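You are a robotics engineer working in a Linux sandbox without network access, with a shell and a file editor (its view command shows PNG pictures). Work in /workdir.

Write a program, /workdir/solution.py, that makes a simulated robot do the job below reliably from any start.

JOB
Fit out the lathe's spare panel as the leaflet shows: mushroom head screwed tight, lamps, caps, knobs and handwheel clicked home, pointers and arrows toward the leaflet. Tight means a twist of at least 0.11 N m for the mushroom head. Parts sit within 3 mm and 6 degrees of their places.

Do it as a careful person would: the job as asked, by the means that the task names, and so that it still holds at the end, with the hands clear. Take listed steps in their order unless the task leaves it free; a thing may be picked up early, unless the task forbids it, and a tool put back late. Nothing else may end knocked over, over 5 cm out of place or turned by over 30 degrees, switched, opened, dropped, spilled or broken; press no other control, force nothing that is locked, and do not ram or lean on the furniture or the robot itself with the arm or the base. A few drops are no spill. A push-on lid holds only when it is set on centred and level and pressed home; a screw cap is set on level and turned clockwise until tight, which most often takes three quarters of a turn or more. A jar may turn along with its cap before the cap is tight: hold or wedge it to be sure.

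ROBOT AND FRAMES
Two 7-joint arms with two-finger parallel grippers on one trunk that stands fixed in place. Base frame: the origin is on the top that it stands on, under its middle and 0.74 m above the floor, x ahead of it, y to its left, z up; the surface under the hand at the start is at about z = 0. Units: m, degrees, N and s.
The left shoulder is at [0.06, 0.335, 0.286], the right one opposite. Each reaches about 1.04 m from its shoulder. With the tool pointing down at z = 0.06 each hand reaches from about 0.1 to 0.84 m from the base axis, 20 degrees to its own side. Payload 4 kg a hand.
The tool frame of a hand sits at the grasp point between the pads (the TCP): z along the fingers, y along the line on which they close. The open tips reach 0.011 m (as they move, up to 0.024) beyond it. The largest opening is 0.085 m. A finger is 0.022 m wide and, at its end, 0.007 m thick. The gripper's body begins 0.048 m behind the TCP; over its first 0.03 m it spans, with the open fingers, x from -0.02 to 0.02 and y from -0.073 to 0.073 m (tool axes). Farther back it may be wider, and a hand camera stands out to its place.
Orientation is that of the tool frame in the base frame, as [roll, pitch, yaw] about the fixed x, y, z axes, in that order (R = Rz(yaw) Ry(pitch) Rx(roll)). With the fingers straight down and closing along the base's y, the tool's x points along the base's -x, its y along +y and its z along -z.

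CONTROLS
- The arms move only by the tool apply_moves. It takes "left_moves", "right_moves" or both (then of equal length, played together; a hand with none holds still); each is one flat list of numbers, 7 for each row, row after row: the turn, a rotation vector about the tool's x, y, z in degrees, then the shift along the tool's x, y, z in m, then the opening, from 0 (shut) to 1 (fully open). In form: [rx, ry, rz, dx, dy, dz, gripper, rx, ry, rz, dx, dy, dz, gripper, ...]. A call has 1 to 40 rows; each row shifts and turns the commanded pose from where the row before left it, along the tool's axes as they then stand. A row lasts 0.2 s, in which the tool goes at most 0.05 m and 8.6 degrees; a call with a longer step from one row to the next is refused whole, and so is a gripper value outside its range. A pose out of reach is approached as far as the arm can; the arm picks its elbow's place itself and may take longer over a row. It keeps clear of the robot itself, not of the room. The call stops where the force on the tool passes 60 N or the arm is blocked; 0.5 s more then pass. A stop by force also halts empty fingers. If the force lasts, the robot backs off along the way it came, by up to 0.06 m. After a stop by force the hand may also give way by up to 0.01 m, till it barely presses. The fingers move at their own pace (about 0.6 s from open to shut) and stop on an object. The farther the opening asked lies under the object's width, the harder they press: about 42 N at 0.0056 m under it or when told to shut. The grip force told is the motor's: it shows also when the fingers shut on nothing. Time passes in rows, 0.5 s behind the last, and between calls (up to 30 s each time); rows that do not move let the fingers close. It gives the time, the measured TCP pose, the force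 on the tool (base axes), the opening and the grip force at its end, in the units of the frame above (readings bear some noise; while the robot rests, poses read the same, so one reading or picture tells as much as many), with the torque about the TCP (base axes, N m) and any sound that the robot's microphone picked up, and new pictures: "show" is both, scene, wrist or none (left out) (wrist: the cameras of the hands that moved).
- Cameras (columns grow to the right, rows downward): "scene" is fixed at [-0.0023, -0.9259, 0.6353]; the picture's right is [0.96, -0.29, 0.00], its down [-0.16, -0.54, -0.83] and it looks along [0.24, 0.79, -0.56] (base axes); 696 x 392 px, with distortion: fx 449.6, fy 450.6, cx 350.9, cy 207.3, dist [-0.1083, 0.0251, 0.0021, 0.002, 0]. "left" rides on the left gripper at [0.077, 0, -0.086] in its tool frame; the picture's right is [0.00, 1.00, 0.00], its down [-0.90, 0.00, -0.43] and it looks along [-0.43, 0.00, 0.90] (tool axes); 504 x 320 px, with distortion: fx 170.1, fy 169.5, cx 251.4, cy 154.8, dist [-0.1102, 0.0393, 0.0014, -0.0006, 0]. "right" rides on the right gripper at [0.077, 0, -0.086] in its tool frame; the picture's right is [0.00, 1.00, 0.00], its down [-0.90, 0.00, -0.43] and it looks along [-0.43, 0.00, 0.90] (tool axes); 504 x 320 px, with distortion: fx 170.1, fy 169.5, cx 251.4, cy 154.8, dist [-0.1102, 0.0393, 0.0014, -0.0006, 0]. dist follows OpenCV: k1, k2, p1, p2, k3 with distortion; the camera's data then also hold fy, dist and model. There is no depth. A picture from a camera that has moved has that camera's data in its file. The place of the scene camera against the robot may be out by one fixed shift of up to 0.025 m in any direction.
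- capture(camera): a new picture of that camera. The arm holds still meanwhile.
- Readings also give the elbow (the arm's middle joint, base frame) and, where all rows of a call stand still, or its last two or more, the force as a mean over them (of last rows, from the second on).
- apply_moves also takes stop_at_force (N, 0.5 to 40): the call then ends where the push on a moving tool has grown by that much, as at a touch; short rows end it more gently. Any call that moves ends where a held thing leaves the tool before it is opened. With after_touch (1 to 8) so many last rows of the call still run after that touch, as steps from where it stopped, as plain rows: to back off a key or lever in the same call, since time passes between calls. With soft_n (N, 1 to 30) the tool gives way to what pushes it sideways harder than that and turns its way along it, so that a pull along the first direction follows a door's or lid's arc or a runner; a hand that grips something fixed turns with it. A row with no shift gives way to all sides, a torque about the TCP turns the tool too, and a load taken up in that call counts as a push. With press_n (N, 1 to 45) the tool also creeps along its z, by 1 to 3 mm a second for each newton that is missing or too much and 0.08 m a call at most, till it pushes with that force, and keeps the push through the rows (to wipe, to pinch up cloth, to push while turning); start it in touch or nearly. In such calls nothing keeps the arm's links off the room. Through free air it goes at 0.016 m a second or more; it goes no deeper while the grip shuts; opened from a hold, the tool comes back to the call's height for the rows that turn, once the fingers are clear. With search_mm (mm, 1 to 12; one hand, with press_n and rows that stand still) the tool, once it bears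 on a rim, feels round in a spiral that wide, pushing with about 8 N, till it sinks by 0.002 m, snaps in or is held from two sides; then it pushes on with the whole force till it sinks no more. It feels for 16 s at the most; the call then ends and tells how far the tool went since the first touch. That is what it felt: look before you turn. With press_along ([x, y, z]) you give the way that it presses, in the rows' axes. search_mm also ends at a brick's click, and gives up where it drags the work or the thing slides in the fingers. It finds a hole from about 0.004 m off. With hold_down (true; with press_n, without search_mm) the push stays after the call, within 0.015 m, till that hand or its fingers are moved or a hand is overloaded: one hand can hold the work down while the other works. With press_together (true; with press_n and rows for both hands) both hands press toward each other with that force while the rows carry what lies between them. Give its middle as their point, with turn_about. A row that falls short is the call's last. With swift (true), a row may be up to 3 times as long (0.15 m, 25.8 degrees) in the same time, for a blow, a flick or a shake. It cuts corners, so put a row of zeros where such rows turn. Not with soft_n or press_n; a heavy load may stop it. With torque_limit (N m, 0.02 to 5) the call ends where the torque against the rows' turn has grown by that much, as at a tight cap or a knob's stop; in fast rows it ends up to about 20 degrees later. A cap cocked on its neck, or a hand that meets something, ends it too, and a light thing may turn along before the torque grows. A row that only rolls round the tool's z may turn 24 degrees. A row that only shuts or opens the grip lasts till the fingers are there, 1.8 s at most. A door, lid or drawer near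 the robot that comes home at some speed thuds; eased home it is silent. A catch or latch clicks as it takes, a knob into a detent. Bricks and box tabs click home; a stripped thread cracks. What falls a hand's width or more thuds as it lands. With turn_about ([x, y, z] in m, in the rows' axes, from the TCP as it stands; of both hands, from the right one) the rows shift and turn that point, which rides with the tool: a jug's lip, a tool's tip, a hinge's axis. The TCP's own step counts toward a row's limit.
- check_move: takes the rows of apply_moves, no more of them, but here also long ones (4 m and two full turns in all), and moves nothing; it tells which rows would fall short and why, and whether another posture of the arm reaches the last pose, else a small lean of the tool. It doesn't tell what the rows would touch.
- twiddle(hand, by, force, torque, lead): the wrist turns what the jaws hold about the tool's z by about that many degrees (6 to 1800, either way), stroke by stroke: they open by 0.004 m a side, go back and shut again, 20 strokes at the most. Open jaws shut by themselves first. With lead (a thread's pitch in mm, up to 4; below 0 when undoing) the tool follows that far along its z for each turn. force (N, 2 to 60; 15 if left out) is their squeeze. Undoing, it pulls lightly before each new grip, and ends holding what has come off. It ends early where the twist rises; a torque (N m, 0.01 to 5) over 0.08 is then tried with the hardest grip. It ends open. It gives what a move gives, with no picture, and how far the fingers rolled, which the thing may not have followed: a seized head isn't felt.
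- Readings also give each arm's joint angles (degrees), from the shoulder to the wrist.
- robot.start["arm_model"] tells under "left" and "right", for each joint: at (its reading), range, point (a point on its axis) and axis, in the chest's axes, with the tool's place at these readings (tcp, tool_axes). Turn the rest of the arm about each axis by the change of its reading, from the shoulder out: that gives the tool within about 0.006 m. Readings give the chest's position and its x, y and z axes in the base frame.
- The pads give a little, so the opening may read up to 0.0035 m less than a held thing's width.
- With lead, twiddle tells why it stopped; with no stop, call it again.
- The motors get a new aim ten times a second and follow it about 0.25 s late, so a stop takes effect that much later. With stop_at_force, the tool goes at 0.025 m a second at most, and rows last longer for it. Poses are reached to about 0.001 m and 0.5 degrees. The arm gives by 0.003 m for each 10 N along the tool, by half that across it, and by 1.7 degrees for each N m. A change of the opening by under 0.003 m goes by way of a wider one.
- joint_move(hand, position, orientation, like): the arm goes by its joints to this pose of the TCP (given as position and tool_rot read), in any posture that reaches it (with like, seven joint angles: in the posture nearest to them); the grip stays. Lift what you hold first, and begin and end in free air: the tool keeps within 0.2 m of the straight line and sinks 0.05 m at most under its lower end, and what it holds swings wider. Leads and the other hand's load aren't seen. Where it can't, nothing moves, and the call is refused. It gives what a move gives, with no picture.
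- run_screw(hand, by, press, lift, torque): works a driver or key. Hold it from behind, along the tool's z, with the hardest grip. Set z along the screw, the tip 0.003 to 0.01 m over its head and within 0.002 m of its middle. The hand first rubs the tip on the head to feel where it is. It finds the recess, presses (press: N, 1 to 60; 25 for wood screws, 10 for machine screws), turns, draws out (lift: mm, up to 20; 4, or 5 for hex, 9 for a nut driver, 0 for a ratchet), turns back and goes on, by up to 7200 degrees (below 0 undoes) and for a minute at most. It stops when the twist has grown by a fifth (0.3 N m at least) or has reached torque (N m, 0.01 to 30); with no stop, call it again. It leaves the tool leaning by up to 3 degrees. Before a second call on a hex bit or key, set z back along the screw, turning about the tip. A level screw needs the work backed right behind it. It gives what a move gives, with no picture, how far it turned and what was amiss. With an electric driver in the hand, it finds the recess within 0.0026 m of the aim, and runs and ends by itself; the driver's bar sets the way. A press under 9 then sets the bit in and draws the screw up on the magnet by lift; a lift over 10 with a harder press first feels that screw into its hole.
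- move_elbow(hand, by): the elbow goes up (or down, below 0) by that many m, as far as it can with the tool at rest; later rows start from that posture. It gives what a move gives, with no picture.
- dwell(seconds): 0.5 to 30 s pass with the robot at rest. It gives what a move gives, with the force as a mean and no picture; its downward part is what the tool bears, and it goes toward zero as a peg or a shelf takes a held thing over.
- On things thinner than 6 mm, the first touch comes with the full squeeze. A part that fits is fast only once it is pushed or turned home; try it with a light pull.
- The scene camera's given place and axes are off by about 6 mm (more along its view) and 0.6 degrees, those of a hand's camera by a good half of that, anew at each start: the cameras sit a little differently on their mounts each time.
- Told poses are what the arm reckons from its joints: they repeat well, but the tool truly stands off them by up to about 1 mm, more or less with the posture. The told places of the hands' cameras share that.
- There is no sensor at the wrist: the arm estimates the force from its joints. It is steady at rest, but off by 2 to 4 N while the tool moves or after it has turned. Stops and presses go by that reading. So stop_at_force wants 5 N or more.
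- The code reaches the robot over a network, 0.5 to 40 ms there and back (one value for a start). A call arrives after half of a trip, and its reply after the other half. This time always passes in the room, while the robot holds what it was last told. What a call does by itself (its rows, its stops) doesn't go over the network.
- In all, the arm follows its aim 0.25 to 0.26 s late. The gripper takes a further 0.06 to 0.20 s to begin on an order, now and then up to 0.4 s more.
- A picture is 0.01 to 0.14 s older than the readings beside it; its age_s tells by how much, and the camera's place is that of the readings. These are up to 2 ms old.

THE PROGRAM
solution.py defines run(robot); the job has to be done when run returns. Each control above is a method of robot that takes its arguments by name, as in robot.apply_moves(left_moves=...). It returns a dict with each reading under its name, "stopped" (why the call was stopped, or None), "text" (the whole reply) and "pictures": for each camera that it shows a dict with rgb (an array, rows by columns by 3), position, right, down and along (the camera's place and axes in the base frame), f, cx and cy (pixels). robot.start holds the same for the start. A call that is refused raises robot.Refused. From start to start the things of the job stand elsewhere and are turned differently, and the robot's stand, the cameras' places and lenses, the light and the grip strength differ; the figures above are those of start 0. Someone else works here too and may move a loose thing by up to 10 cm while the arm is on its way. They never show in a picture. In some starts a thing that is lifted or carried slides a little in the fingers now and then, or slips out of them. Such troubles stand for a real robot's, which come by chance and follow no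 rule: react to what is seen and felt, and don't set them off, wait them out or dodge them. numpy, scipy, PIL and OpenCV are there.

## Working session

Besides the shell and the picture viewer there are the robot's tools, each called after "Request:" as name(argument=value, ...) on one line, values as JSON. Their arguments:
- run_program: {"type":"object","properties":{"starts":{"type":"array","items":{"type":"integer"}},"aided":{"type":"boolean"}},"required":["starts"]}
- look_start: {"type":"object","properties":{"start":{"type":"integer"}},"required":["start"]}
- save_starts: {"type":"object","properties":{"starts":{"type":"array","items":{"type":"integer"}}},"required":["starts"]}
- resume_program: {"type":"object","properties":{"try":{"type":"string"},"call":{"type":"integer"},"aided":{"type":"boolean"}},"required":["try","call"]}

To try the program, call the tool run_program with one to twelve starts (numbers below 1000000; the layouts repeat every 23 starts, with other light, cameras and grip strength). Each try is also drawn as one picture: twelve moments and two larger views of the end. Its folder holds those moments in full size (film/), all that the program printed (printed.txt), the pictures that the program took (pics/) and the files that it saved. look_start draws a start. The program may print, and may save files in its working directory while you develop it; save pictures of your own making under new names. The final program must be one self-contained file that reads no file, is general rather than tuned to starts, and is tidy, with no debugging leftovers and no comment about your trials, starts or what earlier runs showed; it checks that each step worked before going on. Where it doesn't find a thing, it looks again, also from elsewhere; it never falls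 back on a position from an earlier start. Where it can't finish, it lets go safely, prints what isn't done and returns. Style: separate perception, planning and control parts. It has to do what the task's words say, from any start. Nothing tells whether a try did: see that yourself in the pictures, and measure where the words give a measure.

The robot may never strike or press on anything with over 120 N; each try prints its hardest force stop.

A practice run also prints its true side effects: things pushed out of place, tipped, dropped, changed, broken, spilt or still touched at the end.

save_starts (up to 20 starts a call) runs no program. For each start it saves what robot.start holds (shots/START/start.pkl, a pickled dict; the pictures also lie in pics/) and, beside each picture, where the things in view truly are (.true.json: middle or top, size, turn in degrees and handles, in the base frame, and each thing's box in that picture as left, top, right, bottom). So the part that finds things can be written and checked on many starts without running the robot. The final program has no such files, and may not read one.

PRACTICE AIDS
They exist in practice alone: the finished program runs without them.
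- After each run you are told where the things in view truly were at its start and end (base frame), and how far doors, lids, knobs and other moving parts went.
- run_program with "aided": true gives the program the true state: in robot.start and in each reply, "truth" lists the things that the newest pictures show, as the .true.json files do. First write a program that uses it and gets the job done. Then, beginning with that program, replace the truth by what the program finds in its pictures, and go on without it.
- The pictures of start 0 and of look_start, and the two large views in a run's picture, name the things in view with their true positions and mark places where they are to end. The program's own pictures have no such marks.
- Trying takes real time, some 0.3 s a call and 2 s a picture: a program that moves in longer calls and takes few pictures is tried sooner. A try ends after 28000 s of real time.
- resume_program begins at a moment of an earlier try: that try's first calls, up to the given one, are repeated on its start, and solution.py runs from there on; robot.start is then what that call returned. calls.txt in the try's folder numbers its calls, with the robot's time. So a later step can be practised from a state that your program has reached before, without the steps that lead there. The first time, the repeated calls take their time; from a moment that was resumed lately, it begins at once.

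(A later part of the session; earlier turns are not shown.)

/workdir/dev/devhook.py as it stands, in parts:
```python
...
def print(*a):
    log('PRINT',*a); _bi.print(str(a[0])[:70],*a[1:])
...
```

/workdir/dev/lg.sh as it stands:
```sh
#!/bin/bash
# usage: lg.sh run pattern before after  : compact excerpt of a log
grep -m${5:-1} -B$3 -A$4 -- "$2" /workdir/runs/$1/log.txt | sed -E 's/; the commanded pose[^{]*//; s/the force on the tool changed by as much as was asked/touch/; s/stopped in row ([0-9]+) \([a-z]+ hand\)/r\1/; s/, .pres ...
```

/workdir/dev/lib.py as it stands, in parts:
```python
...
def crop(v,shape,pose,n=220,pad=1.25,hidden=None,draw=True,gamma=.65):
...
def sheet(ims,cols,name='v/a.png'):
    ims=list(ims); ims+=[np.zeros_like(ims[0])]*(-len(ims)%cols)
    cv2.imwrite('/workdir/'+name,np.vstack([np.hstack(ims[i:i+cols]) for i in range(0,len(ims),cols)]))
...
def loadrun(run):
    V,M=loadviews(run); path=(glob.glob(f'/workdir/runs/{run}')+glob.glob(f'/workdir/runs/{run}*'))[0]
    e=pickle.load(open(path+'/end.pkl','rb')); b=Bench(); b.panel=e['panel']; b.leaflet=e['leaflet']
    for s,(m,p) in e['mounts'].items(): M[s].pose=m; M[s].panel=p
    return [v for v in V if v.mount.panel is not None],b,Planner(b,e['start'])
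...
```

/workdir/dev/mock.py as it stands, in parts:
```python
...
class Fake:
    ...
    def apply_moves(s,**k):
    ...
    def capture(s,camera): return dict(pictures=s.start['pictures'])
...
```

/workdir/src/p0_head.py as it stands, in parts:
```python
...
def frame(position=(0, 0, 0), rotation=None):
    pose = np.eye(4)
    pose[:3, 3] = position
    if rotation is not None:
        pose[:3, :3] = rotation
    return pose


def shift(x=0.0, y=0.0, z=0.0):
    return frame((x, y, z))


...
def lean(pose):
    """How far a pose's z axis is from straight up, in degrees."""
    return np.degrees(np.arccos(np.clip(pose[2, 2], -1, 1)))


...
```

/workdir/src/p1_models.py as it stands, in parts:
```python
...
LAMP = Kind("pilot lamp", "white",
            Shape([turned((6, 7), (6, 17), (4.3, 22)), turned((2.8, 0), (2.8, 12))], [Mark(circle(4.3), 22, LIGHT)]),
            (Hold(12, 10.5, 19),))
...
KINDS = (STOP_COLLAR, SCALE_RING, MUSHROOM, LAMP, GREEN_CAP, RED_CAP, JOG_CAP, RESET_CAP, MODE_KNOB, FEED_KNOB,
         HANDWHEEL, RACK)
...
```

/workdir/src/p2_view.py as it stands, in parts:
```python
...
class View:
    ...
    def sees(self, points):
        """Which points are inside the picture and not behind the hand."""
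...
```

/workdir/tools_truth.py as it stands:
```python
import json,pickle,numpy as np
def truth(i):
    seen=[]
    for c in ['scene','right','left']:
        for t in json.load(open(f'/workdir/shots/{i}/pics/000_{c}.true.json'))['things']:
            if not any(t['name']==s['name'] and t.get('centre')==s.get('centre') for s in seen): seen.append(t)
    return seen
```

```bash
cd /workdir && cat src/p4a_arm.py src/p4b_plan.py
```

```text
# ======================================================================================
# Planning
# ======================================================================================

class Arm:
    """The kinematics of one arm, built from the robot's own description of it."""

    def __init__(self, model, chest):
        self.zero, self.limits = np.radians(model["at"]), np.radians(model["range"])
        self.points = carry(chest, model["point"])
        self.axes = unit(np.array(model["axis"]) @ chest[:3, :3].T)
        self.tool = chest @ frame(model["tcp"], Rotation.from_matrix(np.transpose(model["tool_axes"])).as_matrix())
        self.base = self.points[1] * [1, 1, 0]
        self.wrist = carry(inverse(self.tool), self.points[5])
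        self.sense = np.sign(self.axes[0, 2])

    def chain(self, joints):
        """The joints' points and axes and the tool's pose."""
        rotation, offset = np.eye(3), np.zeros(3)
        points, axes = np.empty((7, 3)), np.empty((7, 3))
        for index, angle in enumerate(joints - self.zero):
            points[index], axes[index] = rotation @ self.points[index] + offset, rotation @ self.axes[index]
            rotation = rotation @ spin(self.axes[index] * angle)
            offset = points[index] - rotation @ self.points[index]
        return points, axes, frame(offset, rotation) @ self.tool

    def solve(self, goal, joints, free=(1,) * 7):
        """The nearest joint angles that bring the tool to the goal, or None."""
        for _ in range(15):
            points, axes, tool = self.chain(joints)
            error = np.r_[goal[:3, 3] - tool[:3, 3], 0.3 * rotation_vector(goal[:3, :3] @ tool[:3, :3].T)]
            if np.linalg.norm(error) < 0.5 * MM:
                inside = np.all((joints > self.limits[:, 0] + 0.02) & (joints < self.limits[:, 1] - 0.02))
                return joints if inside else None
            jacobian = np.c_[np.cross(axes, tool[:3, 3] - points), 0.3 * axes].T * free
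            step = jacobian.T @ np.linalg.solve(jacobian @ jacobian.T + 1e-4 * np.eye(6), error)
            joints = joints + step / max(1.0, np.abs(step).max() / 0.5)
        return None

    def stance(self, tool):
        """A tool pose as radius, bearing, height, twist against the bearing, and two angles of lean."""
        x, y, z = tool[:3, 3] - self.base
        swing = unit(np.cross(tool[:3, 2], UP)) * np.arccos(np.clip(-tool[2, 2], -1, 1))
        bearing, yaw = np.degrees(np.arctan2(y, x)), heading(spin(-swing) @ tool[:3, :3])
        return np.r_[np.hypot(x, y), bearing, z, wrap(yaw - bearing), carry(turn("z", -bearing), swing)[:2]]

    def pose(self, radius, bearing, height, twist, *swing):
        """The tool pose of a stance."""
        leaning = frame((radius, 0, height), spin(np.r_[swing or (0, 0), 0]))
        return frame(self.base) @ turn("z", bearing) @ leaning @ turn("z", twist) @ DOWN

    def at_level(self, stance, height):
        """The stance at another height, drawn in as far as the arm's length then asks for."""
        spans = [carry(self.pose(stance[0], stance[1], z, *stance[3:]), self.wrist) - self.points[1] for z in (stance[2], height)]
        farthest = np.sqrt(max(0.69, np.linalg.norm(spans[0])) ** 2 - spans[1][2] ** 2)
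        return np.r_[stance[0] - max(np.linalg.norm(spans[1][:2]) - farthest, 0), stance[1], height, stance[3:]]

    def upright(self, tool):
        """The joint angles for a tool pose with the elbow straight up, or None."""
        _, bearing, _, twist = self.stance(tool)[:4]
        guess = np.radians([self.sense * bearing, 30, 0, 95, 0, 55, self.sense * twist])
        return self.solve(tool, guess, free=(1, 1, 0, 1, 1, 1, 1))

    def strain(self, tool):
        """A cost that grows toward the ends of the arm's reach and of the wrist's turn."""
        span = np.linalg.norm(carry(tool, self.wrist) - self.points[1])
        _, bearing, _, twist = np.abs(self.stance(tool)[:4])
        if not 0.258 < span < 0.722 or twist > 160 or bearing > 125:
            return np.inf
        return 3 * ramp(span, 0.33, 0.258) ** 2 + 3 * ramp(span, 0.64, 0.722) ** 2 + twist / 200 + 3 * ramp(twist, 110, 160)

    def links(self, joints):
        """Spheres along the upper arm and the forearm."""
        shoulder, elbow, wrist = self.chain(joints)[0][[1, 3, 5]]
        return np.vstack([np.linspace(shoulder, elbow, 8)[3:], np.linspace(elbow, wrist, 7)[1:]]), np.full(11, 0.065)

    def column(self):
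        return [drum(frame(self.base), 0.049, 0.25), capsule(self.points[1] - 0.02 * UP, self.points[1], 0.075)]

    def solids(self, joints):
        points, _, tool = self.chain(joints)
        return self.column() + [capsule(points[1], points[3], 0.065), capsule(points[3], points[5], 0.065),
                                block(tool, (-0.045, -0.06, -0.33), (0.08, 0.06, 0.01), pad=0.02)]


@lru_cache(maxsize=None)
def hand_spheres(opening_mm):
    """Points all over the hand in its tool frame, each with the margin that it keeps."""
    centres, radii = [], []
    for index, solid in enumerate(hand_solids(opening_mm)):
        spacing, margin = (4, 1) if index < 2 else (9, 2.5) if index < 6 else (16, 4)
        points = []
        for corners in solid[ConvexHull(solid).simplices]:
            count = int(np.ptp(corners, axis=0).max() / spacing) + 1
            shares = [(a, b, count - a - b) for a in range(count + 1) for b in range(count + 1 - a)]
            points.append(np.array(shares) / count @ corners)
        points = np.vstack([solid] + points)
        points = points[np.unique(np.round(points / spacing), axis=0, return_index=True)[1]]
        centres.append(points * MM)
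        radii.append(np.full(len(points), margin * MM))
    return np.vstack(centres), np.concatenate(radii)


def hand_room(tool, opening, solids, load=None):
    """The clearance of a hand, and of the points of its load, from the solids."""
    centres, radii = hand_spheres(round(opening / MM))
    if load is not None:
        centres, radii = np.vstack([centres, load]), np.r_[radii, np.zeros(len(load))]
    return clearance(carry(tool, centres), radii, solids)


def straight(start, goal, step, degrees=7.0):
    """The poses after `start` on the straight way to `goal`."""
    vector = rotation_vector(start[:3, :3].T @ goal[:3, :3])
    count = int(np.ceil(max(distance(start, goal) / step, angle_between(start, goal) / degrees, 1)))
    return [frame(start[:3, 3] + share * (goal[:3, 3] - start[:3, 3]), start[:3, :3] @ spin(share * vector))
            for share in np.arange(1, count + 1) / count]


def cheapest(options, least, extra, bound=np.inf):
    """The lowest total of `least` and `extra` under the bound, with its option; `extra` is slow to work out."""
    best = None
    for cost, option in sorted(((least(option), option) for option in options), key=lambda pair: pair[0]):
        if cost >= bound:
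            break
        cost += extra(option)
        if cost < bound:
            bound, best = cost, option
    return (np.inf, None) if best is None else (bound, best)


@dataclass(frozen=True)
class Grip:
    """A way of holding a part: the hand leans about its closing line and stands aside along its pads."""
    hold: Hold
    tilt: float
    aside: float
    play: float              # the gap between each open finger and the part

    @property
    def width(self):
        return self.hold.width * MM

    @property
    def opening(self):
        return self.width + 2 * self.play * MM

    @property
    def bearing_length(self):
        """How many millimetres of the part's height the pads bear on."""
        tilt = np.radians(self.tilt)
        return self.hold.top - self.hold.bottom - 11 * abs(np.sin(tilt)) + self.aside * np.tan(tilt)

    @property
    def cost(self):
        return (self.hold.cost + abs(self.tilt) / 6 + (self.aside / 4) ** 2 + (7 - self.play) / 3
                + 4 * ramp(self.bearing_length, 5.5, 3))

    def tool(self, direction):
        """The tool's pose in the part's frame."""
        tips = np.array([self.aside, 0, self.hold.bottom + 11 * abs(np.sin(np.radians(self.tilt)))]) * MM
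        return turn("z", direction) @ frame(tips) @ DOWN @ turn("y", self.tilt) @ shift(z=-tip_reach(self.width))


def grips(kind):
    every = itertools.product(kind.holds, (0, 10, -10, 20, -20, 30, -30, 42, -42), (0, 4, -4, 7, -7), (7, 3))
    usable = [grip for grip in itertools.starmap(Grip, every) if grip.bearing_length >= 3]
    return sorted(usable, key=lambda grip: grip.cost)


@dataclass
class Plan:
    """One carry of a part, to its seat or, with no seat, to a handier spot on the bench."""
    side: str
    part: Part
    grip: Grip
    grasp: np.ndarray        # the tool's pose in the part's frame
    target: np.ndarray
    seat: Seat = None


HOVER = 0.055
HIGH = 0.34


def opposite(side):
    return HANDS[1 - HANDS.index(side)]


class Planner:
    """Chooses grips, viewpoints and ways through the air that keep clear of everything known."""

    def __init__(self, bench, readings):
        chest = frame(readings["chest position"], np.transpose(readings["chest axes"]))
        self.arms = {side: Arm(readings["arm_model"][side], chest) for side in HANDS}
        self.bench, self.readings = bench, readings

    def joints(self, side):
        return np.radians(self.readings[f"{side}_joint angles"])

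    def parking(self, side):
        """Where an idle hand waits: as far out to its own side as the wall allows."""
        arm = self.arms[side]
        poses = [arm.pose(0.42, np.sign(arm.base[1]) * bearing, HIGH, 0) for bearing in (60, 45, 30, 15, 0, -15)]
        return next((pose for pose in poses if hand_room(pose, MAX_OPENING, self.bench.furniture()) > 0.019), poses[-1])

    def surroundings(self, side, other_parked=False):
        """All that an arm must keep clear of, apart from the small things."""
        other = opposite(side)
        joints = self.joints(other)
        if other_parked and distance(self.arms[other].chain(joints)[2], self.parking(other)) > 0.03:
            joints = self.arms[other].upright(self.parking(other))
        return [Bench.TOP] + self.bench.furniture() + self.arms[side].column() + self.arms[other].solids(joints)

    def screens(self):
        """The large things that block a camera's sight of the bench."""
        return self.bench.furniture() + [solid for arm in self.arms.values() for solid in arm.column()]

    def admits(self, side, tool, solids, opening=MAX_OPENING, margin=0.01):
        arm = self.arms[side]
        if arm.strain(tool) == np.inf or hand_room(tool, opening, solids) < margin:
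            return False
        joints = arm.upright(tool)
        return joints is not None and clearance(*arm.links(joints), solids) > 0.01

    def ways(self, side, start, goal):
        """Ways that go up, across and down: straight, round the arm's base, or drawn in toward it."""
        arm = self.arms[side]
        first, last = arm.stance(start), arm.stance(goal)
        wound = arm.sense * np.degrees(self.joints(side)[6])
        first[3] = wound + wrap(first[3] - wound)
        lower, upper = sorted((first[2], last[2]))
        levels = (0.11, 0.135, 0.16, 0.23, HIGH)
        for height in ([upper] + [level for level in levels if level > upper + 0.005]
                       + [level for level in reversed(levels) if lower < level < upper - 0.005]):
            ends = arm.at_level(first, height), arm.at_level(last, height)
            leave, arrive = (arm.pose(*end) for end in ends)
            for drawn_in in (0.0, None, 0.08, 0.16):
                poses = []
                for share in np.linspace(0, 1, 161):
                    stance = ends[0] + share * (ends[1] - ends[0])
                    stance[0] -= (drawn_in or 0.0) * min(1, 5 * share, 5 - 5 * share)
                    poses.append(arm.pose(*stance))
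                    if drawn_in is None:
                        poses[-1][:3, 3] = leave[:3, 3] + share * (arrive[:3, 3] - leave[:3, 3])
                across = [leave]
                for pose, following in zip(poses[1:], poses[2:]):
                    if distance(across[-1], following) > 0.035 or angle_between(across[-1], following) > 8:
                        across.append(pose)
                yield straight(start, leave, 0.03) + across + [arrive] * 2 + straight(arrive, goal, 0.025)

    def way_out(self, side, pose, solids, clear):
        """A clear straight way from a pose to one nearby where the hand has room to turn and rise."""
        def cost(tool):
            centres = carry(tool, np.outer((-0.1, -0.15, -0.2), UP))
            room = clearance(np.vstack([centres, centres + 0.1 * UP]), np.full(6, 0.11), solids)
            return distance(tool, pose) - 5 * room + self.arms[side].strain(tool) / 50

        options = [shift(*aside, rise) @ pose for far in (0.03, 0.06, 0.1, 0.15) for aside in circle(far, sides=12)
                   for rise in (0, 0.04)]
        _, end = cheapest([pose] + options, cost, lambda tool: 0 if all(map(clear, straight(pose, tool, 0.015))) else np.inf)
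        return [pose] + straight(pose, pose if end is None else end, 0.015)

    def routes(self, side, start, goal, opening, load=None):
        """Those ways on which the arm stays within its limits and touches nothing, the roomiest first."""
        arm, large = self.arms[side], self.surroundings(side)
        solids = large + self.bench.things()
        rooms = [(end, hand_room(end, opening, solids, load)) for end in (start, goal)]
        link_room = clearance(*arm.links(self.joints(side)), large) - MM

        def clear(pose):
            needed = min(margin, *(room - MM + 0.1 * max(distance(pose, end) - 0.06, 0) for end, room in rooms))
            return hand_room(pose, opening, solids, load) >= needed

        def passable(way):
            joints = self.joints(side)
            for pose in way:
                joints = arm.solve(pose, joints)
                if joints is None or not clear(pose) or clearance(*arm.links(joints), large) < min(margin - 0.004, link_room):
                    return False
            return True

        for margin in (0.012, 0.003):
            yield from filter(passable, self.ways(side, start, goal))
            out, back = (self.way_out(side, end, large, clear) for end in (start, goal))
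            yield from filter(passable, (out + way + back[::-1] for way in self.ways(side, out[-1], back[-1])))

    def straightening(self, side, tool, opening):
        """Postures that lead clear of everything to the one with the elbow straight up; none if there is no such way."""
        arm, joints = self.arms[side], self.joints(side)
        goal, solids = arm.upright(tool), self.surroundings(side) + self.bench.things()
        if goal is None:
            return []
        for posture in np.linspace(joints, goal, 24):
            if min(hand_room(arm.chain(posture)[2], opening, solids), clearance(*arm.links(posture), solids)) < 0.015:
                return []
        return list(np.linspace(joints, goal, int(np.abs(goal - joints).max() / np.radians(45)) + 2)[1:])

    def tightness(self, side, tool, grip, solids):
        """A cost for how little room a hand has as it comes down to a pose and works its fingers there."""
        if min(hand_room(tool, opening, solids) for opening in (grip.opening, grip.width)) < 0:
            return np.inf
        room = min(hand_room(raised(tool, lift), grip.opening, solids) for lift in (0.004, 0.015, 0.035))
        if room < 0 or not all(self.admits(side, raised(tool, lift), solids, grip.opening, 0) for lift in (0, HOVER)):
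            return np.inf
        return 5 * ramp(room, 0.005, 0) ** 2

    def carry_plan(self, side, part, target, seat, shunned, bound):
        """The cheapest plan for one hand to bring a part to the target, and its cost."""
        arm, large = self.arms[side], self.surroundings(side, other_parked=True)
        ends = [(part.pose, large + self.bench.things(part)), (target, large + self.bench.things(part, seat))]
        best = None

        def direction(grip, chosen, limit):
            def least(angle):
                tools = [pose @ grip.tool(angle) for pose, _ in chosen]
                tried = [old for name, old in shunned if name == side]
                repeats = sum(distance(tool, old) < 0.015 and angle_between(tool, old) < 35 for tool in tools for old in tried)
                return sum(map(arm.strain, tools)) + 4 * repeats + 0.5 * len(tried)

            def extra(angle):
                return sum(self.tightness(side, pose @ grip.tool(angle), grip, solids) for pose, solids in chosen)

            return cheapest(grip.hold.headings, least, extra, limit)

        for grip in itertools.takewhile(lambda grip: grip.cost < bound, grips(part.kind)):
            if seat and part.kind.directed:
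                cost, taking = direction(grip, ends, bound - grip.cost)
                leaving = taking
            else:
                cost, taking = direction(grip, ends[:1], bound - grip.cost)
                more, leaving = direction(grip, ends[1:], bound - grip.cost - cost) if cost < np.inf else (0, None)
                cost += more
            if grip.cost + cost < bound:
                bound = grip.cost + cost
                best = Plan(side, part, grip, grip.tool(taking), target @ turn("z", leaving - taking), seat)
        return bound, best

    def free_spot(self, side, part):
        """A pose on open bench, within easy reach of this arm and, where possible, of the other."""
        points = self.bench.floor()
        local = carry(inverse(self.bench.panel), points)
        points = points[(np.abs(local[:, 0]) < 0.42) & (np.abs(local[:, 1]) < 0.2)]
        score = 6 * ramp(gaps(points, self.screens() + self.bench.things(part)) - part.kind.radius, 0, 0.07)
        for name, arm in self.arms.items():
            score += (8 if name == side else 2) * ramp(np.abs(np.linalg.norm(points - arm.base, axis=1) - 0.48), 0.24, 0.14)
        return frame(points[np.argmax(score - np.linalg.norm(points - part.centre, axis=1))] * [1, 1, 0])

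    def plan(self, part, seat, busy_side, shunned):
        """The best plan to seat a part, else one to set it down where it is easier to take, else None."""
        best, bound = None, 30.0
        for direct, side in itertools.product((True, False), sorted(HANDS, key=lambda side: side != busy_side)):
            surcharge = (0 if side == busy_side else 1.0) + (0 if direct else 8.0)
            if surcharge < bound:
                target = seat.pose(self.bench.panel) if direct else self.free_spot(side, part)
                cost, plan = self.carry_plan(side, part, target, seat if direct else None, shunned, bound - surcharge)
                if plan:
                    best, bound = plan, cost + surcharge
        return best

    def lookout(self, plan):
        """The pose over a part from which to look at it: that of the grip, turned if the part is hidden from there."""
        solids = self.surroundings(plan.side, other_parked=True) + self.bench.things(plan.part)
        hover, centre = raised(plan.part.pose @ plan.grasp, HOVER), frame(plan.part.centre)
        for angle in sorted(range(-180, 180, 20), key=abs):
            tool = centre @ turn("z", angle) @ inverse(centre) @ hover
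            if (not screened(plan.part.centre[None] * [1, 1, 0.6], (tool @ CAMERA_IN_TOOL)[:3, 3], solids)[0]
                    and (angle == 0 or self.admits(plan.side, tool, solids, plan.grip.opening, 0.004))):
                return tool
        return hover

    def turning_plan(self, part, seat, busy_side):
        """An upright, centred grip on a seated part, with room to turn the hand either way; else None."""
        grip = grips(part.kind)[0]
        for side in sorted(HANDS, key=lambda side: side != busy_side):
            arm, solids = self.arms[side], self.surroundings(side, other_parked=True) + self.bench.things(part, seat)
            outward = arm.stance(part.pose @ DOWN)[3]
            for angle in np.array([50, 20, 80, -10]) - outward:
                tool = part.pose @ grip.tool(angle)
                room = min(hand_room(tool @ turn("z", roll), grip.width + 0.02, solids) for roll in range(-150, 151, 30))
                if arm.strain(tool) < 2.5 and room > MM and self.admits(side, tool, solids, grip.opening, MM):
                    return Plan(side, part, grip, grip.tool(angle), part.pose, seat)
        return None

    def calibration_poses(self, side):
        """Poses over the panel that differ widely in the turn of the hand."""
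        arm, solids = self.arms[side], self.surroundings(side, other_parked=True) + self.bench.things()
        spots = carry(self.bench.panel, grid(np.arange(-0.2, 0.21, 0.02), np.arange(-0.1, 0.05, 0.02))).reshape(-1, 3)
        costs = (np.linalg.norm(spots - carry(self.bench.panel, (-0.02, -0.02, 0)), axis=1)
                 + ramp(np.abs(np.linalg.norm(spots - arm.base, axis=1) - 0.48), 0.17, 0.5))
        radius, bearing = arm.stance(frame(spots[np.argmin(costs)]) @ DOWN)[:2]
        sense = np.sign(arm.sense * self.joints(side)[6]) or 1
        poses = [arm.pose(radius, bearing, 0.135, sense * twist) for twist in (110, 40, -40, -110)]
        return [pose for pose in poses if self.admits(side, pose, solids)]

    def viewpoints(self, height):
        """Poses of either hand from which to look over the bench."""
        chosen = []
        for side, arm in self.arms.items():
            solids = self.surroundings(side, other_parked=True)
            for radius, bearing, twist in itertools.product((0.29, 0.42, 0.55, 0.66), range(-100, 101, 20), (-90, 0, 90)):
                pose = arm.pose(radius, bearing, height, twist)
                x, y, _ = carry(inverse(self.bench.panel), pose[:3, 3])
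                if abs(x) < 0.55 and -0.3 < y < 0.25 and self.admits(side, pose, solids, margin=0.015):
                    chosen.append((side, pose))
        return chosen
```

```bash
cd /workdir && ls runs | tail -12; for r in $(ls -d runs/013*); do echo == $r; grep -n "PRINT" $r/log.txt | cut -c1-120; done
```

```text
012_start6
012_start7
012_start8
012_start9
013_start26
013_start28
013_start31
013_start34
013_start35
013_start37
013_start39
013_start43
== runs/013_start26
217:PRINT START lamp: the pilot lamp is not in the fingers
252:PRINT HOLD lamp: the pilot lamp is no longer there
262:PRINT HOLD lamp: the pilot lamp is not in the fingers
274:PRINT HOLD lamp: the pilot lamp is not in the fingers
288:PRINT HOLD lamp: the pilot lamp is not in the fingers
469:PRINT Not done: ['HOLD lamp', 'HOLD cap']
== runs/013_start28
262:PRINT HOLD cap: the red button cap is not in the fingers
431:PRINT Not done: []
== runs/013_start31
413:PRINT Not done: []
== runs/013_start34
384:PRINT Not done: []
== runs/013_start35
195:PRINT START lamp: the pilot lamp is not in the fingers
235:PRINT HOLD lamp: the pilot lamp is not in the fingers
247:PRINT HOLD lamp: the pilot lamp is not in the fingers
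260:PRINT HOLD lamp: the pilot lamp is not in the fingers
276:PRINT HOLD lamp: the pilot lamp is not in the fingers
453:PRINT Not done: ['HOLD lamp', 'HOLD cap']
== runs/013_start37
127:PRINT scale ring: no clear way for the left hand
431:PRINT handwheel: the handwheel is no longer there
442:PRINT handwheel: the handwheel is no longer there
450:PRINT handwheel: the handwheel is no longer there
458:PRINT handwheel: the handwheel is no longer there
460:PRINT Not done: ['handwheel']
== runs/013_start39
186:PRINT START lamp: the pilot lamp is not in the fingers
219:PRINT HOLD lamp: the pilot lamp is no longer there
227:PRINT HOLD lamp: the pilot lamp is not in the fingers
239:PRINT HOLD lamp: the pilot lamp is not in the fingers
251:PRINT HOLD lamp: the pilot lamp is not in the fingers
389:PRINT handwheel: stopped in row 20 (left hand): the held thing left the tool; the commanded pose is now the measured
423:PRINT Not done: ['HOLD lamp', 'HOLD cap']
== runs/013_start43
240:PRINT HOLD lamp: the pilot lamp is no longer there
248:PRINT HOLD lamp: the pilot lamp is no longer there
256:PRINT HOLD lamp: the pilot lamp is no longer there
264:PRINT HOLD lamp: the pilot lamp is no longer there
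315:PRINT RESET key cap: the reset key cap is no longer there
381:PRINT FEED knob: no clear way for the left hand
449:PRINT Not done: ['HOLD lamp', 'HOLD cap']
```

```bash
cd /workdir && for s in 26 35 39; do echo == $s; W=260 dev/lg.sh 013_start$s "PRINT START lamp" 13 4; done
```

```text
== 26
#201 493.5 twidd l n0 {'by': 120 'force': 20 'torque': 0.22 'lead': 1.5} [328.8 107.7 92.3] [-179.9 -0.1 -109.8] F [0.08 -0.1 -2.23] Mz -0.06 w 58.4 [16 29 -32 121 26 36 44] {'fingers rolled': 120.0 'strokes': 2}
#202 l n23 [329.4 107.9 91.4] [-179.9 -0.2 10.1] F [1.47 0.17 -2.1] Mz -0.14 w 58.4 [41 25 2 122 -1 32 -48] 
#203 510.5 twidd l n0 {'by': 120 'force': 20 'torque': 0.22 'lead': 1.5} [329.5 108. 91.4] [-179.8 -0.3 5.6] F [2.35 2.28 -2.3] Mz -0.1 w 58.4 [40 25 1 122 0 32 -45] STOP the twist at the wrist rose to the torque asked for {'fingers rolled': 2.0 'strokes': 2}
#204 l n8 [329.9 108.4 146.3] [-179.8 -0.3 5.6] F [0.45 0.61 -2.92] Mz -0.25 w 58.4 [40 18 1 118 0 43 -45] 
#205 view 38 left 
 find_parts (0.4s) ['red button cap [419. -28. 14.] h0 l0 c2.03 d0.26' 'pilot lamp [457. 84. 11.] h0 l0 c1.96 d0.23'] gone []
 plan (0.1s) ===== START lamp [372. 216. 0. 0. -0. 0.] ('left' 12 0 0 7 'seat')
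#207 l n13 [373.1 215.9 89.5] [179.7 0.0 -20.2] F [0.34 1.92 -0.82] Mz -0.03 w 26.4 [6 26 -17 125 13 32 -13] 
#208 view 39 left 
 find_parts (0.7s) ['pilot lamp [458. 84. 11.] h-0 l0 c1.98 d0.19' 'pilot lamp [373. 216. 11.] h-0 l0 c1.58 d0.18'] gone []
#209 l n5 [373. 215.4 70.5] [179.7 0.0 -20.2] F [0.07 2.31 -0.32] Mz -0.05 w 26.4 [8 28 -15 126 15 28 -15] 
#210 l n11 {'stop_at_force': 7} [372.6 215.3 35. ] [179.7 0.0 -20.3] F [2.24 -0.65 -1.77] Mz 0.04 w 26.4 [11 33 -12 127 18 21 -17] 
#211 l n3 [372.6 215.2 35. ] [-179.8 -0.2 -20.3] F [2.04 -0.52 -2.11] Mz 0.02 w 0.0 [12 33 -11 128 18 20 -18] 
PRINT START lamp: the pilot lamp is not in the fingers
#212 l n3 [372.6 215.3 35. ] [-179.8 -0.2 -20.3] F [2.05 -0.48 -2.46] Mz 0.03 w 26.0 [12 33 -11 128 18 20 -18] 
#213 l n8 [372.7 215.7 89.9] [-179.8 -0.2 -20.3] F [1.68 -0.95 -2.2] Mz -0.13 w 26.0 [8 25 -16 125 14 31 -14] 
#214 view 40 left [('TIPPED' 'pilot lamp' [0.396 0.265 0.006] 90)]
 find_parts (0.7s) ['pilot lamp [398. 260. 11.] h0 l0 c1.29 d0.18'] gone []
== 35
#170 r n8 [329.2 107.9 146.8] [-179.9 0.1 103.6] F [0.3 -1.05 -1.84] Mz -0.04 w 58.1 [42 40 -27 85 20 60 29] 
#171 view 31 right 
 find_parts (0.5s) ['red button cap [226. 193. 14.] h-0 l0 c2.07 d0.24'] gone []
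 plan (0.3s) ===== START lamp [411. 367. 0. -0. 0. -0.] ('left' 12 0 0 7 'seat')
#173 r n40 [ 272.9 -698.1 339.9] [-179.7 0.0 -60.1] F [0.0 -0.7 0.6] Mz 0.05 w 58.1 [-44 16 22 83 -6 83 6] 
#174 r n4 [ 273.4 -697.9 339.8] [-179.8 0.0 -60.0] F [0.49 -1.02 0.09] Mz 0.09 w 58.1 [-44 16 22 83 -6 83 6] 
#175 464.4 joint r n0 {'position': [0.274 -0.698 0.34] 'orientation': [-180.0 -0.001 -60.0] 'like': [-60.074 15.692 0.0 81.935 -0.001 82.383 0.056]} [ 273.4 -697.8 339.8] [-179.8 0.0 -60.0] F [-1.6 -0.8 0.0] Mz -0.09 w 58.1 [-60 16 0 82 0 82 0] 
#177 l n29 [409.9 366.5 89.2] [-179.9 0.0 9.9] F [0.92 -0.07 -2.17] Mz 0.15 w 26.5 [-20 27 -18 121 15 33 -19] 
#178 view 32 left 
 find_parts (1.2s) ['pilot lamp [411. 367. 11.] h0 l0 c2.11 d0.18'] gone []
#179 l n5 [410.7 367.7 70.6] [-179.9 0.0 9.9] F [1.19 1.09 0.32] Mz 0.19 w 26.5 [-18 30 -16 122 16 30 -20] 
#180 l n11 {'stop_at_force': 7} [410.9 367.2 35.2] [-179.9 0.0 9.9] F [0.63 -1.86 -1.0] Mz -0.03 w 26.5 [-16 35 -13 124 19 24 -22] 
#181 l n3 [411. 367.2 35.2] [-179.9 0.0 9.9] F [0.53 -2.09 -1.1] Mz -0.05 w 0.0 [-16 35 -13 124 19 24 -22] 
PRINT START lamp: the pilot lamp is not in the fingers
#182 l n3 [411. 367.2 35.2] [-179.9 0.0 9.9] F [0.71 -1.96 -1.05] Mz -0.05 w 25.9 [-16 35 -13 124 19 24 -22] 
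#183 l n8 [410.9 367.9 90.1] [-179.9 0.0 9.9] F [-0.7 -2.12 -2.0] Mz -0.09 w 25.9 [-19 27 -17 121 15 34 -18] 
#184 view 33 left [('TIPPED' 'pilot lamp' [0.474 0.354 0.006] 90)]
 find_parts (1.3s) ['pilot lamp [473. 356. 11.] h0 l0 c1.58 d0.17'] gone []
== 39
#156 r n15 [657.7 -28.9 92.2] [179.7 0.1 77.1] F [-0.46 -0.32 -0.25] Mz -0.06 w 58.0 [23 62 -12 45 12 74 45] 
#157 432.2 twidd r n0 {'by': 120 'force': 20 'torque': 0.22 'lead': 1.5} [657.9 -29. 91.6] [179.7 0.2 71.2] F [-0.71 -0.69 0.41] Mz -0.19 w 58.4 [23 62 -11 45 11 74 40] STOP the twist at the wrist rose to the torque asked for {'fingers rolled': 2.0 'strokes': 
#158 r n8 [658.1 -28.8 147. ] [179.7 0.2 71.2] F [-0.38 -0.02 -0.77] Mz -0.2 w 58.4 [23 59 -11 40 10 81 40] 
#159 view 33 right 
 find_parts (0.3s) [] gone []
 plan (0.1s) ===== START lamp [598. 164. 0. -0. -0. -0.] ('left' 12 0 0 7 'seat')
#161 r n23 [ 477.8 -334.7 339.5] [179.9 -0.2 0.0] F [0.48 0.96 -0.06] Mz 0.0 w 58.4 [1 14 3 84 -1 82 2] 
#163 l n38 [596.6 163.6 90.1] [-179.7 0.1 -20.1] F [-5.64 -1.61 -0.22] Mz -0.32 w 26.0 [6 48 -21 78 19 57 -10] 
#164 view 34 left 
 find_parts (0.7s) ['red button cap [654. 105. 14.] h0 l0 c1.87 d0.17' 'pilot lamp [710. 263. 11.] h0 l0 c1.88 d0.21' 'pilot lamp [598. 164. 11.] h0 l0 c1.66 d0.18'] gone []
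#165 l n5 [598.6 164.1 69.8] [179.6 0.0 -20.1] F [-3.9 -2.43 1.28] Mz -0.41 w 26.0 [6 50 -20 78 19 55 -10] 
#166 l n11 {'stop_at_force': 7} [598.3 163.8 34.1] [179.6 0.0 -20.1] F [-0.69 0.5 0.37] Mz 0.03 w 26.0 [6 53 -19 80 20 51 -11] 
#167 l n3 [598.3 163.8 34.1] [179.6 0.0 -20.1] F [-0.93 0.67 0.1] Mz -0.02 w 0.0 [6 53 -19 80 20 51 -11] 
PRINT START lamp: the pilot lamp is not in the fingers
#168 l n3 [598.3 163.7 34.1] [179.6 0.0 -20.1] F [-1.09 0.85 -0.09] Mz -0.02 w 26.0 [6 53 -19 80 20 51 -11] 
#169 l n8 [598.5 164.2 89.4] [179.6 0.0 -20.1] F [-0.42 2.03 -0.34] Mz -0.06 w 26.0 [5 49 -22 78 19 57 -10] 
#170 view 35 left [('TIPPED' 'pilot lamp' [0.691 0.167 0.006] 90)]
 find_parts (0.6s) ['green button cap [735. 164. 14.] h-0 l0 c1.34 d0.18' 'pilot lamp [688. 166. 11.] h-0 l0 c1.42 d0.17'] gone []
```

```bash
cd /workdir && sed -n 205,213p runs/013_start26/calls.txt | cut -c1-150; grep -h "PRINT" runs/01[012]*/log.txt | grep -v "Not done" | cut -c1-90 | sort | uniq -c | sort -rn | head -30
cat > solution.py <<'EOF'
import numpy as np
def lamps(r): return [(np.round(t['centre'],4).tolist(),t['tilt']) for t in r.get('truth',[]) if 'lamp' in t['name']]
def run(robot):
    print(robot.start['left_position'],robot.start['left_opening'])
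    print(lamps(robot.capture(camera='left')))
    r=robot.apply_moves(left_moves=[0,0,0,0,0,0,0]*3)
    print(r['left_opening'],r.get('heard'))
    print(lamps(robot.capture(camera='left')))
EOF
```

```text
205 512.6 s capture
206 513.2 s check_move
207 516.7 s apply_moves
208 516.7 s capture
209 518.9 s apply_moves
210 521.6 s apply_moves
211 523.1 s apply_moves
212 524.6 s apply_moves
213 526.8 s apply_moves
     16 PRINT handwheel: no clear way for the left hand
     10 PRINT START lamp: no clear way for the right hand
      8 PRINT MODE knob: no clear way for the left hand
      8 PRINT HOLD lamp: the pilot lamp is no longer there
      8 PRINT HOLD lamp: no clear way for the right hand
      5 PRINT RESET key cap: no clear way for the left hand
      4 PRINT scale ring: no clear way for the left hand
      4 PRINT mushroom head: the fingers met something beside the mushroom head
      4 PRINT mushroom head: no clear way for the right hand
      4 PRINT JOG key cap: no clear way for the left hand
      4 PRINT FEED knob: no clear way for the left hand
      2 PRINT stop collar: the stop collar is no longer there
      1 PRINT mushroom head: the mushroom head is no longer there
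      1 PRINT handwheel: stopped in row 8 (left hand): the held thing left the tool; the commanded
      1 PRINT handwheel: stopped in row 17 (right hand): the held thing left the tool; the command
      1 PRINT START cap: stopped in row 8 (right hand): the held thing left the tool; the commande
      1 PRINT START cap: no clear way for the right hand
      1 PRINT START cap: no clear way for the left hand
      1 PRINT MODE knob: stopped in row 1 (right hand): the held thing left the tool; the commande
```

Request:
resume_program(try="013_start26", call=210, aided=true)

```text
start 26: the program ran to its end; ended at 523 s after 3 calls; force stops 0; side effects: none; picture: runs/014_start26/film.png
truly, at the start (base frame, m): stop collar middle [0.039, 0.121, 0.005], turned -49.0 degrees; scale ring middle [0.453, -0.248, 0.005], turned -120.0 degrees; mushroom head middle [0.386, 0.294, 0.014], turned 58.0 degrees; pilot lamp middle [0.373, 0.216, 0.011], turned -125.0 degrees; button cap middle [0.116, 0.066, 0.015], turned 83.0 degrees; pilot lamp middle [0.458, 0.084, 0.011], turned -20.0 degrees; button cap middle [0.418, -0.028, 0.015], turned 155.0 degrees; mode knob middle [0.318, -0.45, 0.013], turned 22.0 degrees; feed knob middle [0.289, -0.377, 0.013], turned 53.0 degrees; jog key cap middle [0.369, -0.212, 0.008], turned -19.0 degrees; reset key cap middle [0.123, -0.102, 0.008], turned 137.0 degrees; handwheel middle [0.204, -0.26, 0.015], turned 29.0 degrees; leaflet middle [0.585, 0.031, 0.133], turned -91.0 degrees
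truly, at the end (base frame, m): stop collar middle [0.33, 0.108, 0.05], turned -79.0 degrees; scale ring middle [0.275, -0.106, 0.05], turned -80.0 degrees; mushroom head middle [0.329, 0.108, 0.073], turned 29.0 degrees; pilot lamp middle [0.396, 0.265, 0.006], turned 155.0 degrees; button cap middle [0.116, 0.066, 0.015], turned 83.0 degrees; pilot lamp middle [0.458, 0.084, 0.011], turned -20.0 degrees; button cap middle [0.418, -0.028, 0.015], turned 155.0 degrees; mode knob middle [0.318, -0.45, 0.013], turned 22.0 degrees; feed knob middle [0.289, -0.377, 0.013], turned 53.0 degrees; jog key cap middle [0.369, -0.212, 0.008], turned -19.0 degrees; reset key cap middle [0.123, -0.102, 0.008], turned 137.0 degrees; handwheel middle [0.204, -0.26, 0.015], turned 29.0 degrees; leaflet middle [0.585, 0.031, 0.133], turned -91.0 degrees; notebook middle [0.62, 0.5, 0.007], turned -96.0 degrees
[0.3726, 0.2153, 0.035] 0.0264
[([0.396, 0.265, 0.006], 90), ([0.458, 0.084, 0.011], 0)]
0.0 None
[([0.396, 0.265, 0.006], 90), ([0.458, 0.084, 0.011], 0)]
```

```bash
cd /workdir && cat src/p*.py dev/devhook.py > solution.py; for r in runs/00[5-9]* runs/01[0-3]*; do [ -f $r/log.txt ] || continue; n=$(grep -c "left the tool" $r/log.txt); t=$(grep -o "('TIPPED[^)]*)" $r/log.txt | sort | uniq -c | sort -rn | head -2 | tr -s ' ' | tr '\n' ' '); l=$(grep "^#.*left the tool" $r/log.txt | sed -E 's/^(#[0-9]+) [0-9.]+ apply . (n[0-9]+) [^[]*(\[[^]]*\]).*in row ([0-9]+).*/\1 \2 r\4 \3/' | tr '\n' ' '); p=$(grep "PRINT.*not in the fingers\|PRINT.*left the tool" $r/log.txt | cut -d: -f1 | sort -u | tr '\n' ' '); echo "$(basename $r) $l | $p | $t"; done | grep -v "|  | $" | cut -c1-260; ls runs | wc -l
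```

```text
011_start0 #263 n33 r1 [ 386.  -545.8   94.4]  | PRINT MODE knob  | 
012_start10 #195 n8 r8 [ 427.7 -101.1   88.7] #330 n8 r8 [ 263.9 -368.1   82.3]  | PRINT START cap PRINT handwheel  | 
012_start2 #353 n19 r17 [ 232.3 -261.6  140.5]  | PRINT handwheel  | 
013_start26  | PRINT HOLD lamp PRINT START lamp  |  28 ('TIPPED', 'pilot lamp', [0.388, 0.27, 0.006], 90)  9 ('TIPPED', 'pilot lamp', [0.396, 0.265, 0.006], 90) 
013_start28  | PRINT HOLD cap  | 
013_start35  | PRINT HOLD lamp PRINT START lamp  |  12 ('TIPPED', 'pilot lamp', [0.474, 0.354, 0.006], 90)  5 ('TIPPED', 'pilot lamp', [0.481, 0.356, 0.006], 90) 
013_start39 #323 n24 r20 [438.5  19.9 137.5]  | PRINT HOLD lamp PRINT START lamp PRINT handwheel  |  30 ('TIPPED', 'pilot lamp', [0.69, 0.181, 0.006], 90)  7 ('TIPPED', 'pilot lamp', [0.691, 0.167, 0.006], 90) 
31
```

```bash
cd /workdir && cat > dev/t13.py <<'EOF'
from dev.lib import *
ims=[]
for run in ('013_start26','013_start35','013_start39'):
    V,b,P=loadrun(run); n=0
    for v in V:
        for t in v.truth or []:
            c=np.array(t['centre'])
            if t['tilt']>8 and np.linalg.norm(c-v.eye)<.24 and v.sees(c[None])[0] and n<6:
                if n==0: print(t)
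                n+=1
                im=crop(v,LAMP.shape,frame(c)@shift(z=-.011),n=200,pad=2.2,draw=False,gamma=1)
                cv2.putText(im,f"{run[-2:]} {v.index} d{np.linalg.norm(c-v.eye):.2f}",(2,12),0,.4,(0,0,255),1); ims.append(im)
    ims+=[np.zeros_like(ims[0])]*(-len(ims)%6)
sheet(ims,6)
print([(round(lean(t)),) for t in LAMP.tumbles])
for k in KINDS: print(k.name,[round(lean(t)) for t in k.tumbles])
EOF
python3 -m dev.t13
```

```text
{'name': 'pilot lamp', 'centre': [0.396, 0.265, 0.006], 'size': [0.012, 0.012, 0.022], 'yaw': 155.0, 'tilt': 90, 'foot_top_z': [-0.001, 0.014]}
{'name': 'pilot lamp', 'centre': [0.474, 0.354, 0.006], 'size': [0.012, 0.012, 0.022], 'yaw': -163.0, 'tilt': 90, 'foot_top_z': [-0.002, 0.015]}
{'name': 'pilot lamp', 'centre': [0.691, 0.167, 0.006], 'size': [0.012, 0.012, 0.022], 'yaw': 91.0, 'tilt': 90, 'foot_top_z': [-0.002, 0.015]}
[(90,), (65,), (180,)]
stop collar [90, 180]
scale ring [90, 180]
mushroom head [90, 49, 146, 171]
pilot lamp [90, 65, 180]
green button cap [90, 180]
red button cap [90, 180]
jog key cap [91, 180, 91, 91, 91]
reset key cap [91, 180, 91, 91, 91]
mode knob [90, 180, 90, 131, 90, 90, 131]
feed knob [90, 180, 90, 131, 90, 90, 131]
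handwheel [90, 147, 180, 90, 160, 90, 147, 90, 107]
lamp rack [90, 180, 149, 90, 149]
```

View /workdir/v/a.png

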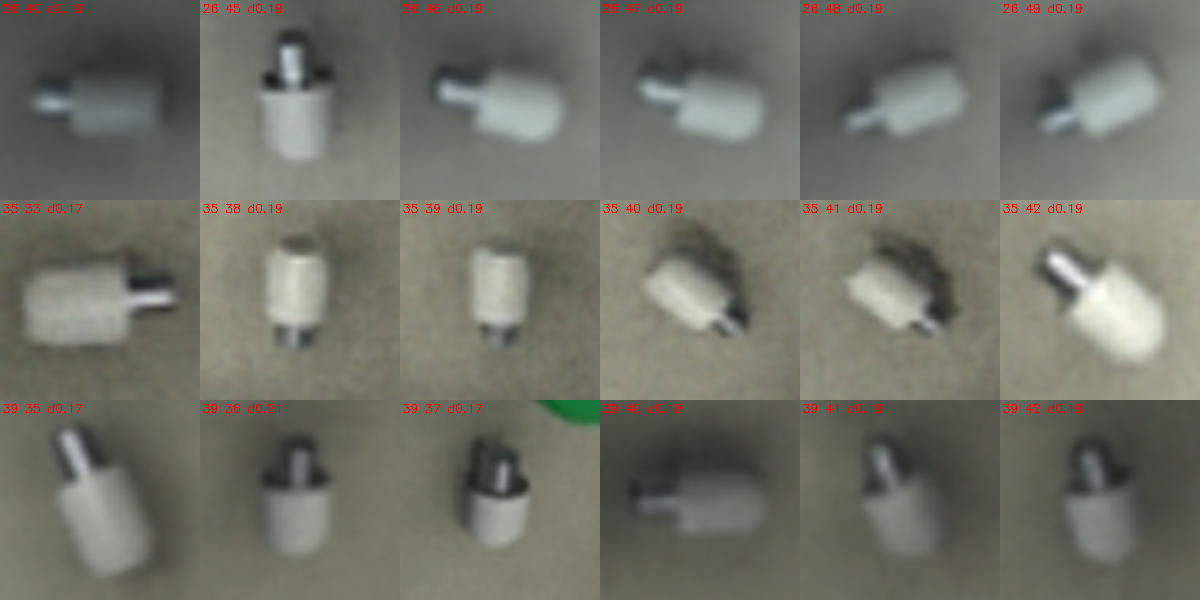

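```bash
cd /workdir && cat dev/mock.py dev/mockpatch.py dev/mk.sh; python3 - <<'EOF'
import pickle
e=pickle.load(open('runs/013_start26/end.pkl','rb'))
print(e['start']['arm_model']['left']['range'])
EOF
```

```text
from dev.lib import *
import dev.lib as L
from tools_truth import truth
NAMES={s.kind.name:s.kind for s in SEATS}
PANELS={0:(.295,-.2),1:(.295,0),2:(.245,-.15),3:(.295,0),4:(.295,-.1),5:(.295,0),6:(.295,-.1),7:(.295,-.2),8:(.295,0),9:(.295,0),10:(.295,-.1),11:(.295,0),12:(.295,0),13:(.295,-.2),14:(.245,-.15),15:(.295,0),16:(.547,.0),17:(.295,0),18:(.195,0),19:(.295,-.2),20:(.295,-.1),21:(.295,-.2),22:(.245,-.05)}
class Fake:
    class Refused(Exception): pass
    def __init__(s,i,seed):
        s.start=pickle.load(open(f'shots/{i}/start.pkl','rb')); s.r=dict(s.start); b=s.b=Bench(); s.pl=Planner(b,s.r)
        P=lambda t:frame([*t['centre'][:2],0])@turn('z',t['yaw']); T=truth(i); rng=np.random.default_rng(seed)
        b.panel=frame((*PANELS[i],.045))@turn('z',180 if i==16 else -90); b.leaflet=P([t for t in T if t['name']=='leaflet'][0])
        b.loose=[Part(RACK,b.panel@shift(-.2905,-.064,-.045))]
        for seat in SEATS:
            t=next((t for t in T if t['name'] in seat.kind.name),None)
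            if t: T.remove(t)
            p=p0=P(t) if t else b.panel@shift(-.2,-.1,-.045)
            while seed or not t:
                p=shift(*rng.uniform(-.06,.06,2))@p0@turn('z',rng.uniform(0,360))
                if gaps(p[:3,3]+[0,0,.01],s.pl.screens()+b.things())>seat.kind.radius+.008: break
            b.loose.append(Part(seat.kind,p if seat.kind.directed else frame(p[:3,3])))
        s.cmd={h:Hand(None,h,s.r).tool for h in HANDS}; s.held=None; s.n=0; s.rows=0
    def put(s,h,q):
        T=s.pl.arms[h].chain(q)[2]; s.r.update({h+'_position':T[:3,3],h+'_tool_rot':Rotation.from_matrix(T[:3,:3]).as_euler('xyz',degrees=True),h+'_joint angles':np.degrees(q),h+'_mean force':[0,0,0]}); s.n+=1
        if s.held and s.held[0]==h: s.held[1].pose=T@s.held[2]
        return dict(s.r,stopped=None,heard='snap')
    def apply_moves(s,**k):
        h='left' if 'left_moves' in k else 'right'; q=s.pl.joints(h)
        for row in np.reshape(k[h+'_moves'],(-1,7)):
            assert np.linalg.norm(row[:3])<8.6 and np.linalg.norm(row[3:6])<.05 and 0<=row[6]<=1
            s.cmd[h]=s.cmd[h]@nudge(np.r_[row[3:6],np.radians(row[:3])]); n=s.pl.arms[h].solve(s.cmd[h],q); s.rows+=1
            if n is None: s.cmd[h]=s.pl.arms[h].chain(q)[2]; return dict(s.put(h,q),stopped='LIMIT %s'%np.degrees(q).round())
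            q=n
        w=row[6]*.085
        if w>0 and s.held and s.held[0]==h:
            p=s.held[1]; s.held=None
            if p.centre[2]>.04: s.b.loose.remove(p)
            else: p.pose=raised(p.pose,-carry(p.pose,p.kind.shape.corners)[:,2].min())
        if w==0:
            if not s.held: p=min(s.b.loose,key=lambda p:distance(p.pose,s.cmd[h])); s.held=h,p,inverse(s.cmd[h])@p.pose
            w=s.width
        s.r[h+'_opening']=w
        return s.put(h,q)
    def check_move(s,**k): return dict(text='every row')
    def joint_move(s,hand,like,**k): s.cmd[hand]=s.pl.arms[hand].chain(np.radians(like))[2]; return s.put(hand,np.radians(like))
    def twiddle(s,**k): s.tw=getattr(s,'tw',0)+k['by']; return dict(s.r,stopped='torque asked for' if s.tw>1080 else None,**{'fingers rolled':k['by']*(s.tw<=1080)})
    def capture(s,camera): return dict(pictures=s.start['pictures'])
def trial(i,seed,setup=None):
    f=Fake(i,seed); out=[]
    if setup: setup(f)
    exec(open('/workdir/dev/mockpatch.py').read(),vars(L)); L.patch(f,out)
    t=time.time()
    try: L.run(f)
    except Exception as e:
        import traceback; out.append('CRASH '+traceback.format_exc()[-400:])
    print(i,seed,f'{time.time()-t:.0f}s n{f.n}',' '.join(out),flush=True)
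if __name__=='__main__':
    for i in sys.argv[2:]: trial(int(i),int(sys.argv[1]))
def patch(f,out):
    G=globals()
    G['find_panel']=lambda *a:f.b.panel; G['find_leaflet']=lambda *a:f.b.leaflet; G['calibrate']=lambda *a:Mount(panel=f.b.panel); G['fit_panel']=lambda *a:f.b.panel
    G['fit_held']=lambda v,k,h,*a:(h,1); G['print']=lambda *a:out.append('<'+' '.join(map(str,a))+'>')
    def fp(view,bench,screens,*a):
        vis=lambda p:view.sees(p.centre[None])[0] and not screened(p.centre[None],view.eye,screens)[0] and np.linalg.norm(p.centre-view.eye)<.34
        return [Part(p.kind,p.pose,2,np.linalg.norm(p.centre-view.eye)) for p in f.b.loose if vis(p)],[p for p in bench.loose if vis(p)]
    G['find_parts']=fp
    if not hasattr(Planner,'_plan'): Planner._plan=Planner.plan
    def plan(s,*a):
        p=s._plan(*a)
        if p: g=p.grip; f.width=g.width; out.append(p.side[0].upper()+(f't{g.tilt}' if g.tilt else '')+(f'a{g.aside}' if g.aside else '')+('p' if g.play<7 else '')+('h' if g.hold.cost else '')+('' if p.seat else 'STAGE'))
        return p
    Planner.plan=plan
    if not hasattr(Planner,'_routes'): Planner._routes=Planner.routes
    def routes(s,side,start,goal,opening,load=None):
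        n=0
        for w in s._routes(side,start,goal,opening,load): n+=1; yield w
        if not n and os.environ.get('WHY'):
            import builtins
            arm,large=s.arms[side],s.surroundings(side); solids=large+s.bench.things()
            builtins.print('NOWAY',side,arm.stance(start),arm.stance(goal),np.degrees(s.joints(side)).round(),[round(hand_room(e,opening,solids,load),4) for e in(start,goal)])
            needed=min(.012,*(hand_room(e,opening,solids,load)-MM for e in(start,goal))); res=[]
            needed=min(needed,.003); o,b=(s.way_out(side,e,large,lambda p:hand_room(p,opening,solids,load)>=needed) for e in(start,goal)); builtins.print('  out',arm.stance(o[-1]),arm.stance(b[-1]),len(o),len(b))
            for way in (o+w+b[::-1] for w in s.ways(side,o[-1],b[-1])):
                q=s.joints(side)
                for k,p in enumerate(way):
                    q0,q=q,arm.solve(p,q)
                    if q is None: res.append(f'{k}/{len(way)}ik{np.degrees(q0).round()}'); break
                    if hand_room(p,opening,solids,load)<needed: res.append(f'{k}/{len(way)}h{np.argmin([hand_room(p,opening,[x],load) for x in solids])}'); break
                    if clearance(*arm.links(q),large)<-.001: res.append(f'{k}/{len(way)}l{np.argmin([clearance(*arm.links(q),[x]) for x in large])}'); break
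            builtins.print('   ',*res[::3][:5])
    Planner.routes=routes
#!/bin/bash
cd /workdir; export OMP_NUM_THREADS=1 OPENBLAS_NUM_THREADS=1
timeout 560 python3 -m dev.${2:-mock} $1 $(seq 0 2 22) > /tmp/a.txt 2>&1 & timeout 560 python3 -m dev.${2:-mock} $1 $(seq 1 2 22) > /tmp/b.txt 2>&1; wait; sort -n /tmp/a.txt /tmp/b.txt | sed 's/<Not done: \[\]>//' | cut -c1-330
[[-175.0, 175.0], [-126.0, 126.0], [-175.0, 175.0], [2.0, 145.0], [-175.0, 175.0], [-117.0, 117.0], [-175.0, 175.0]]
```

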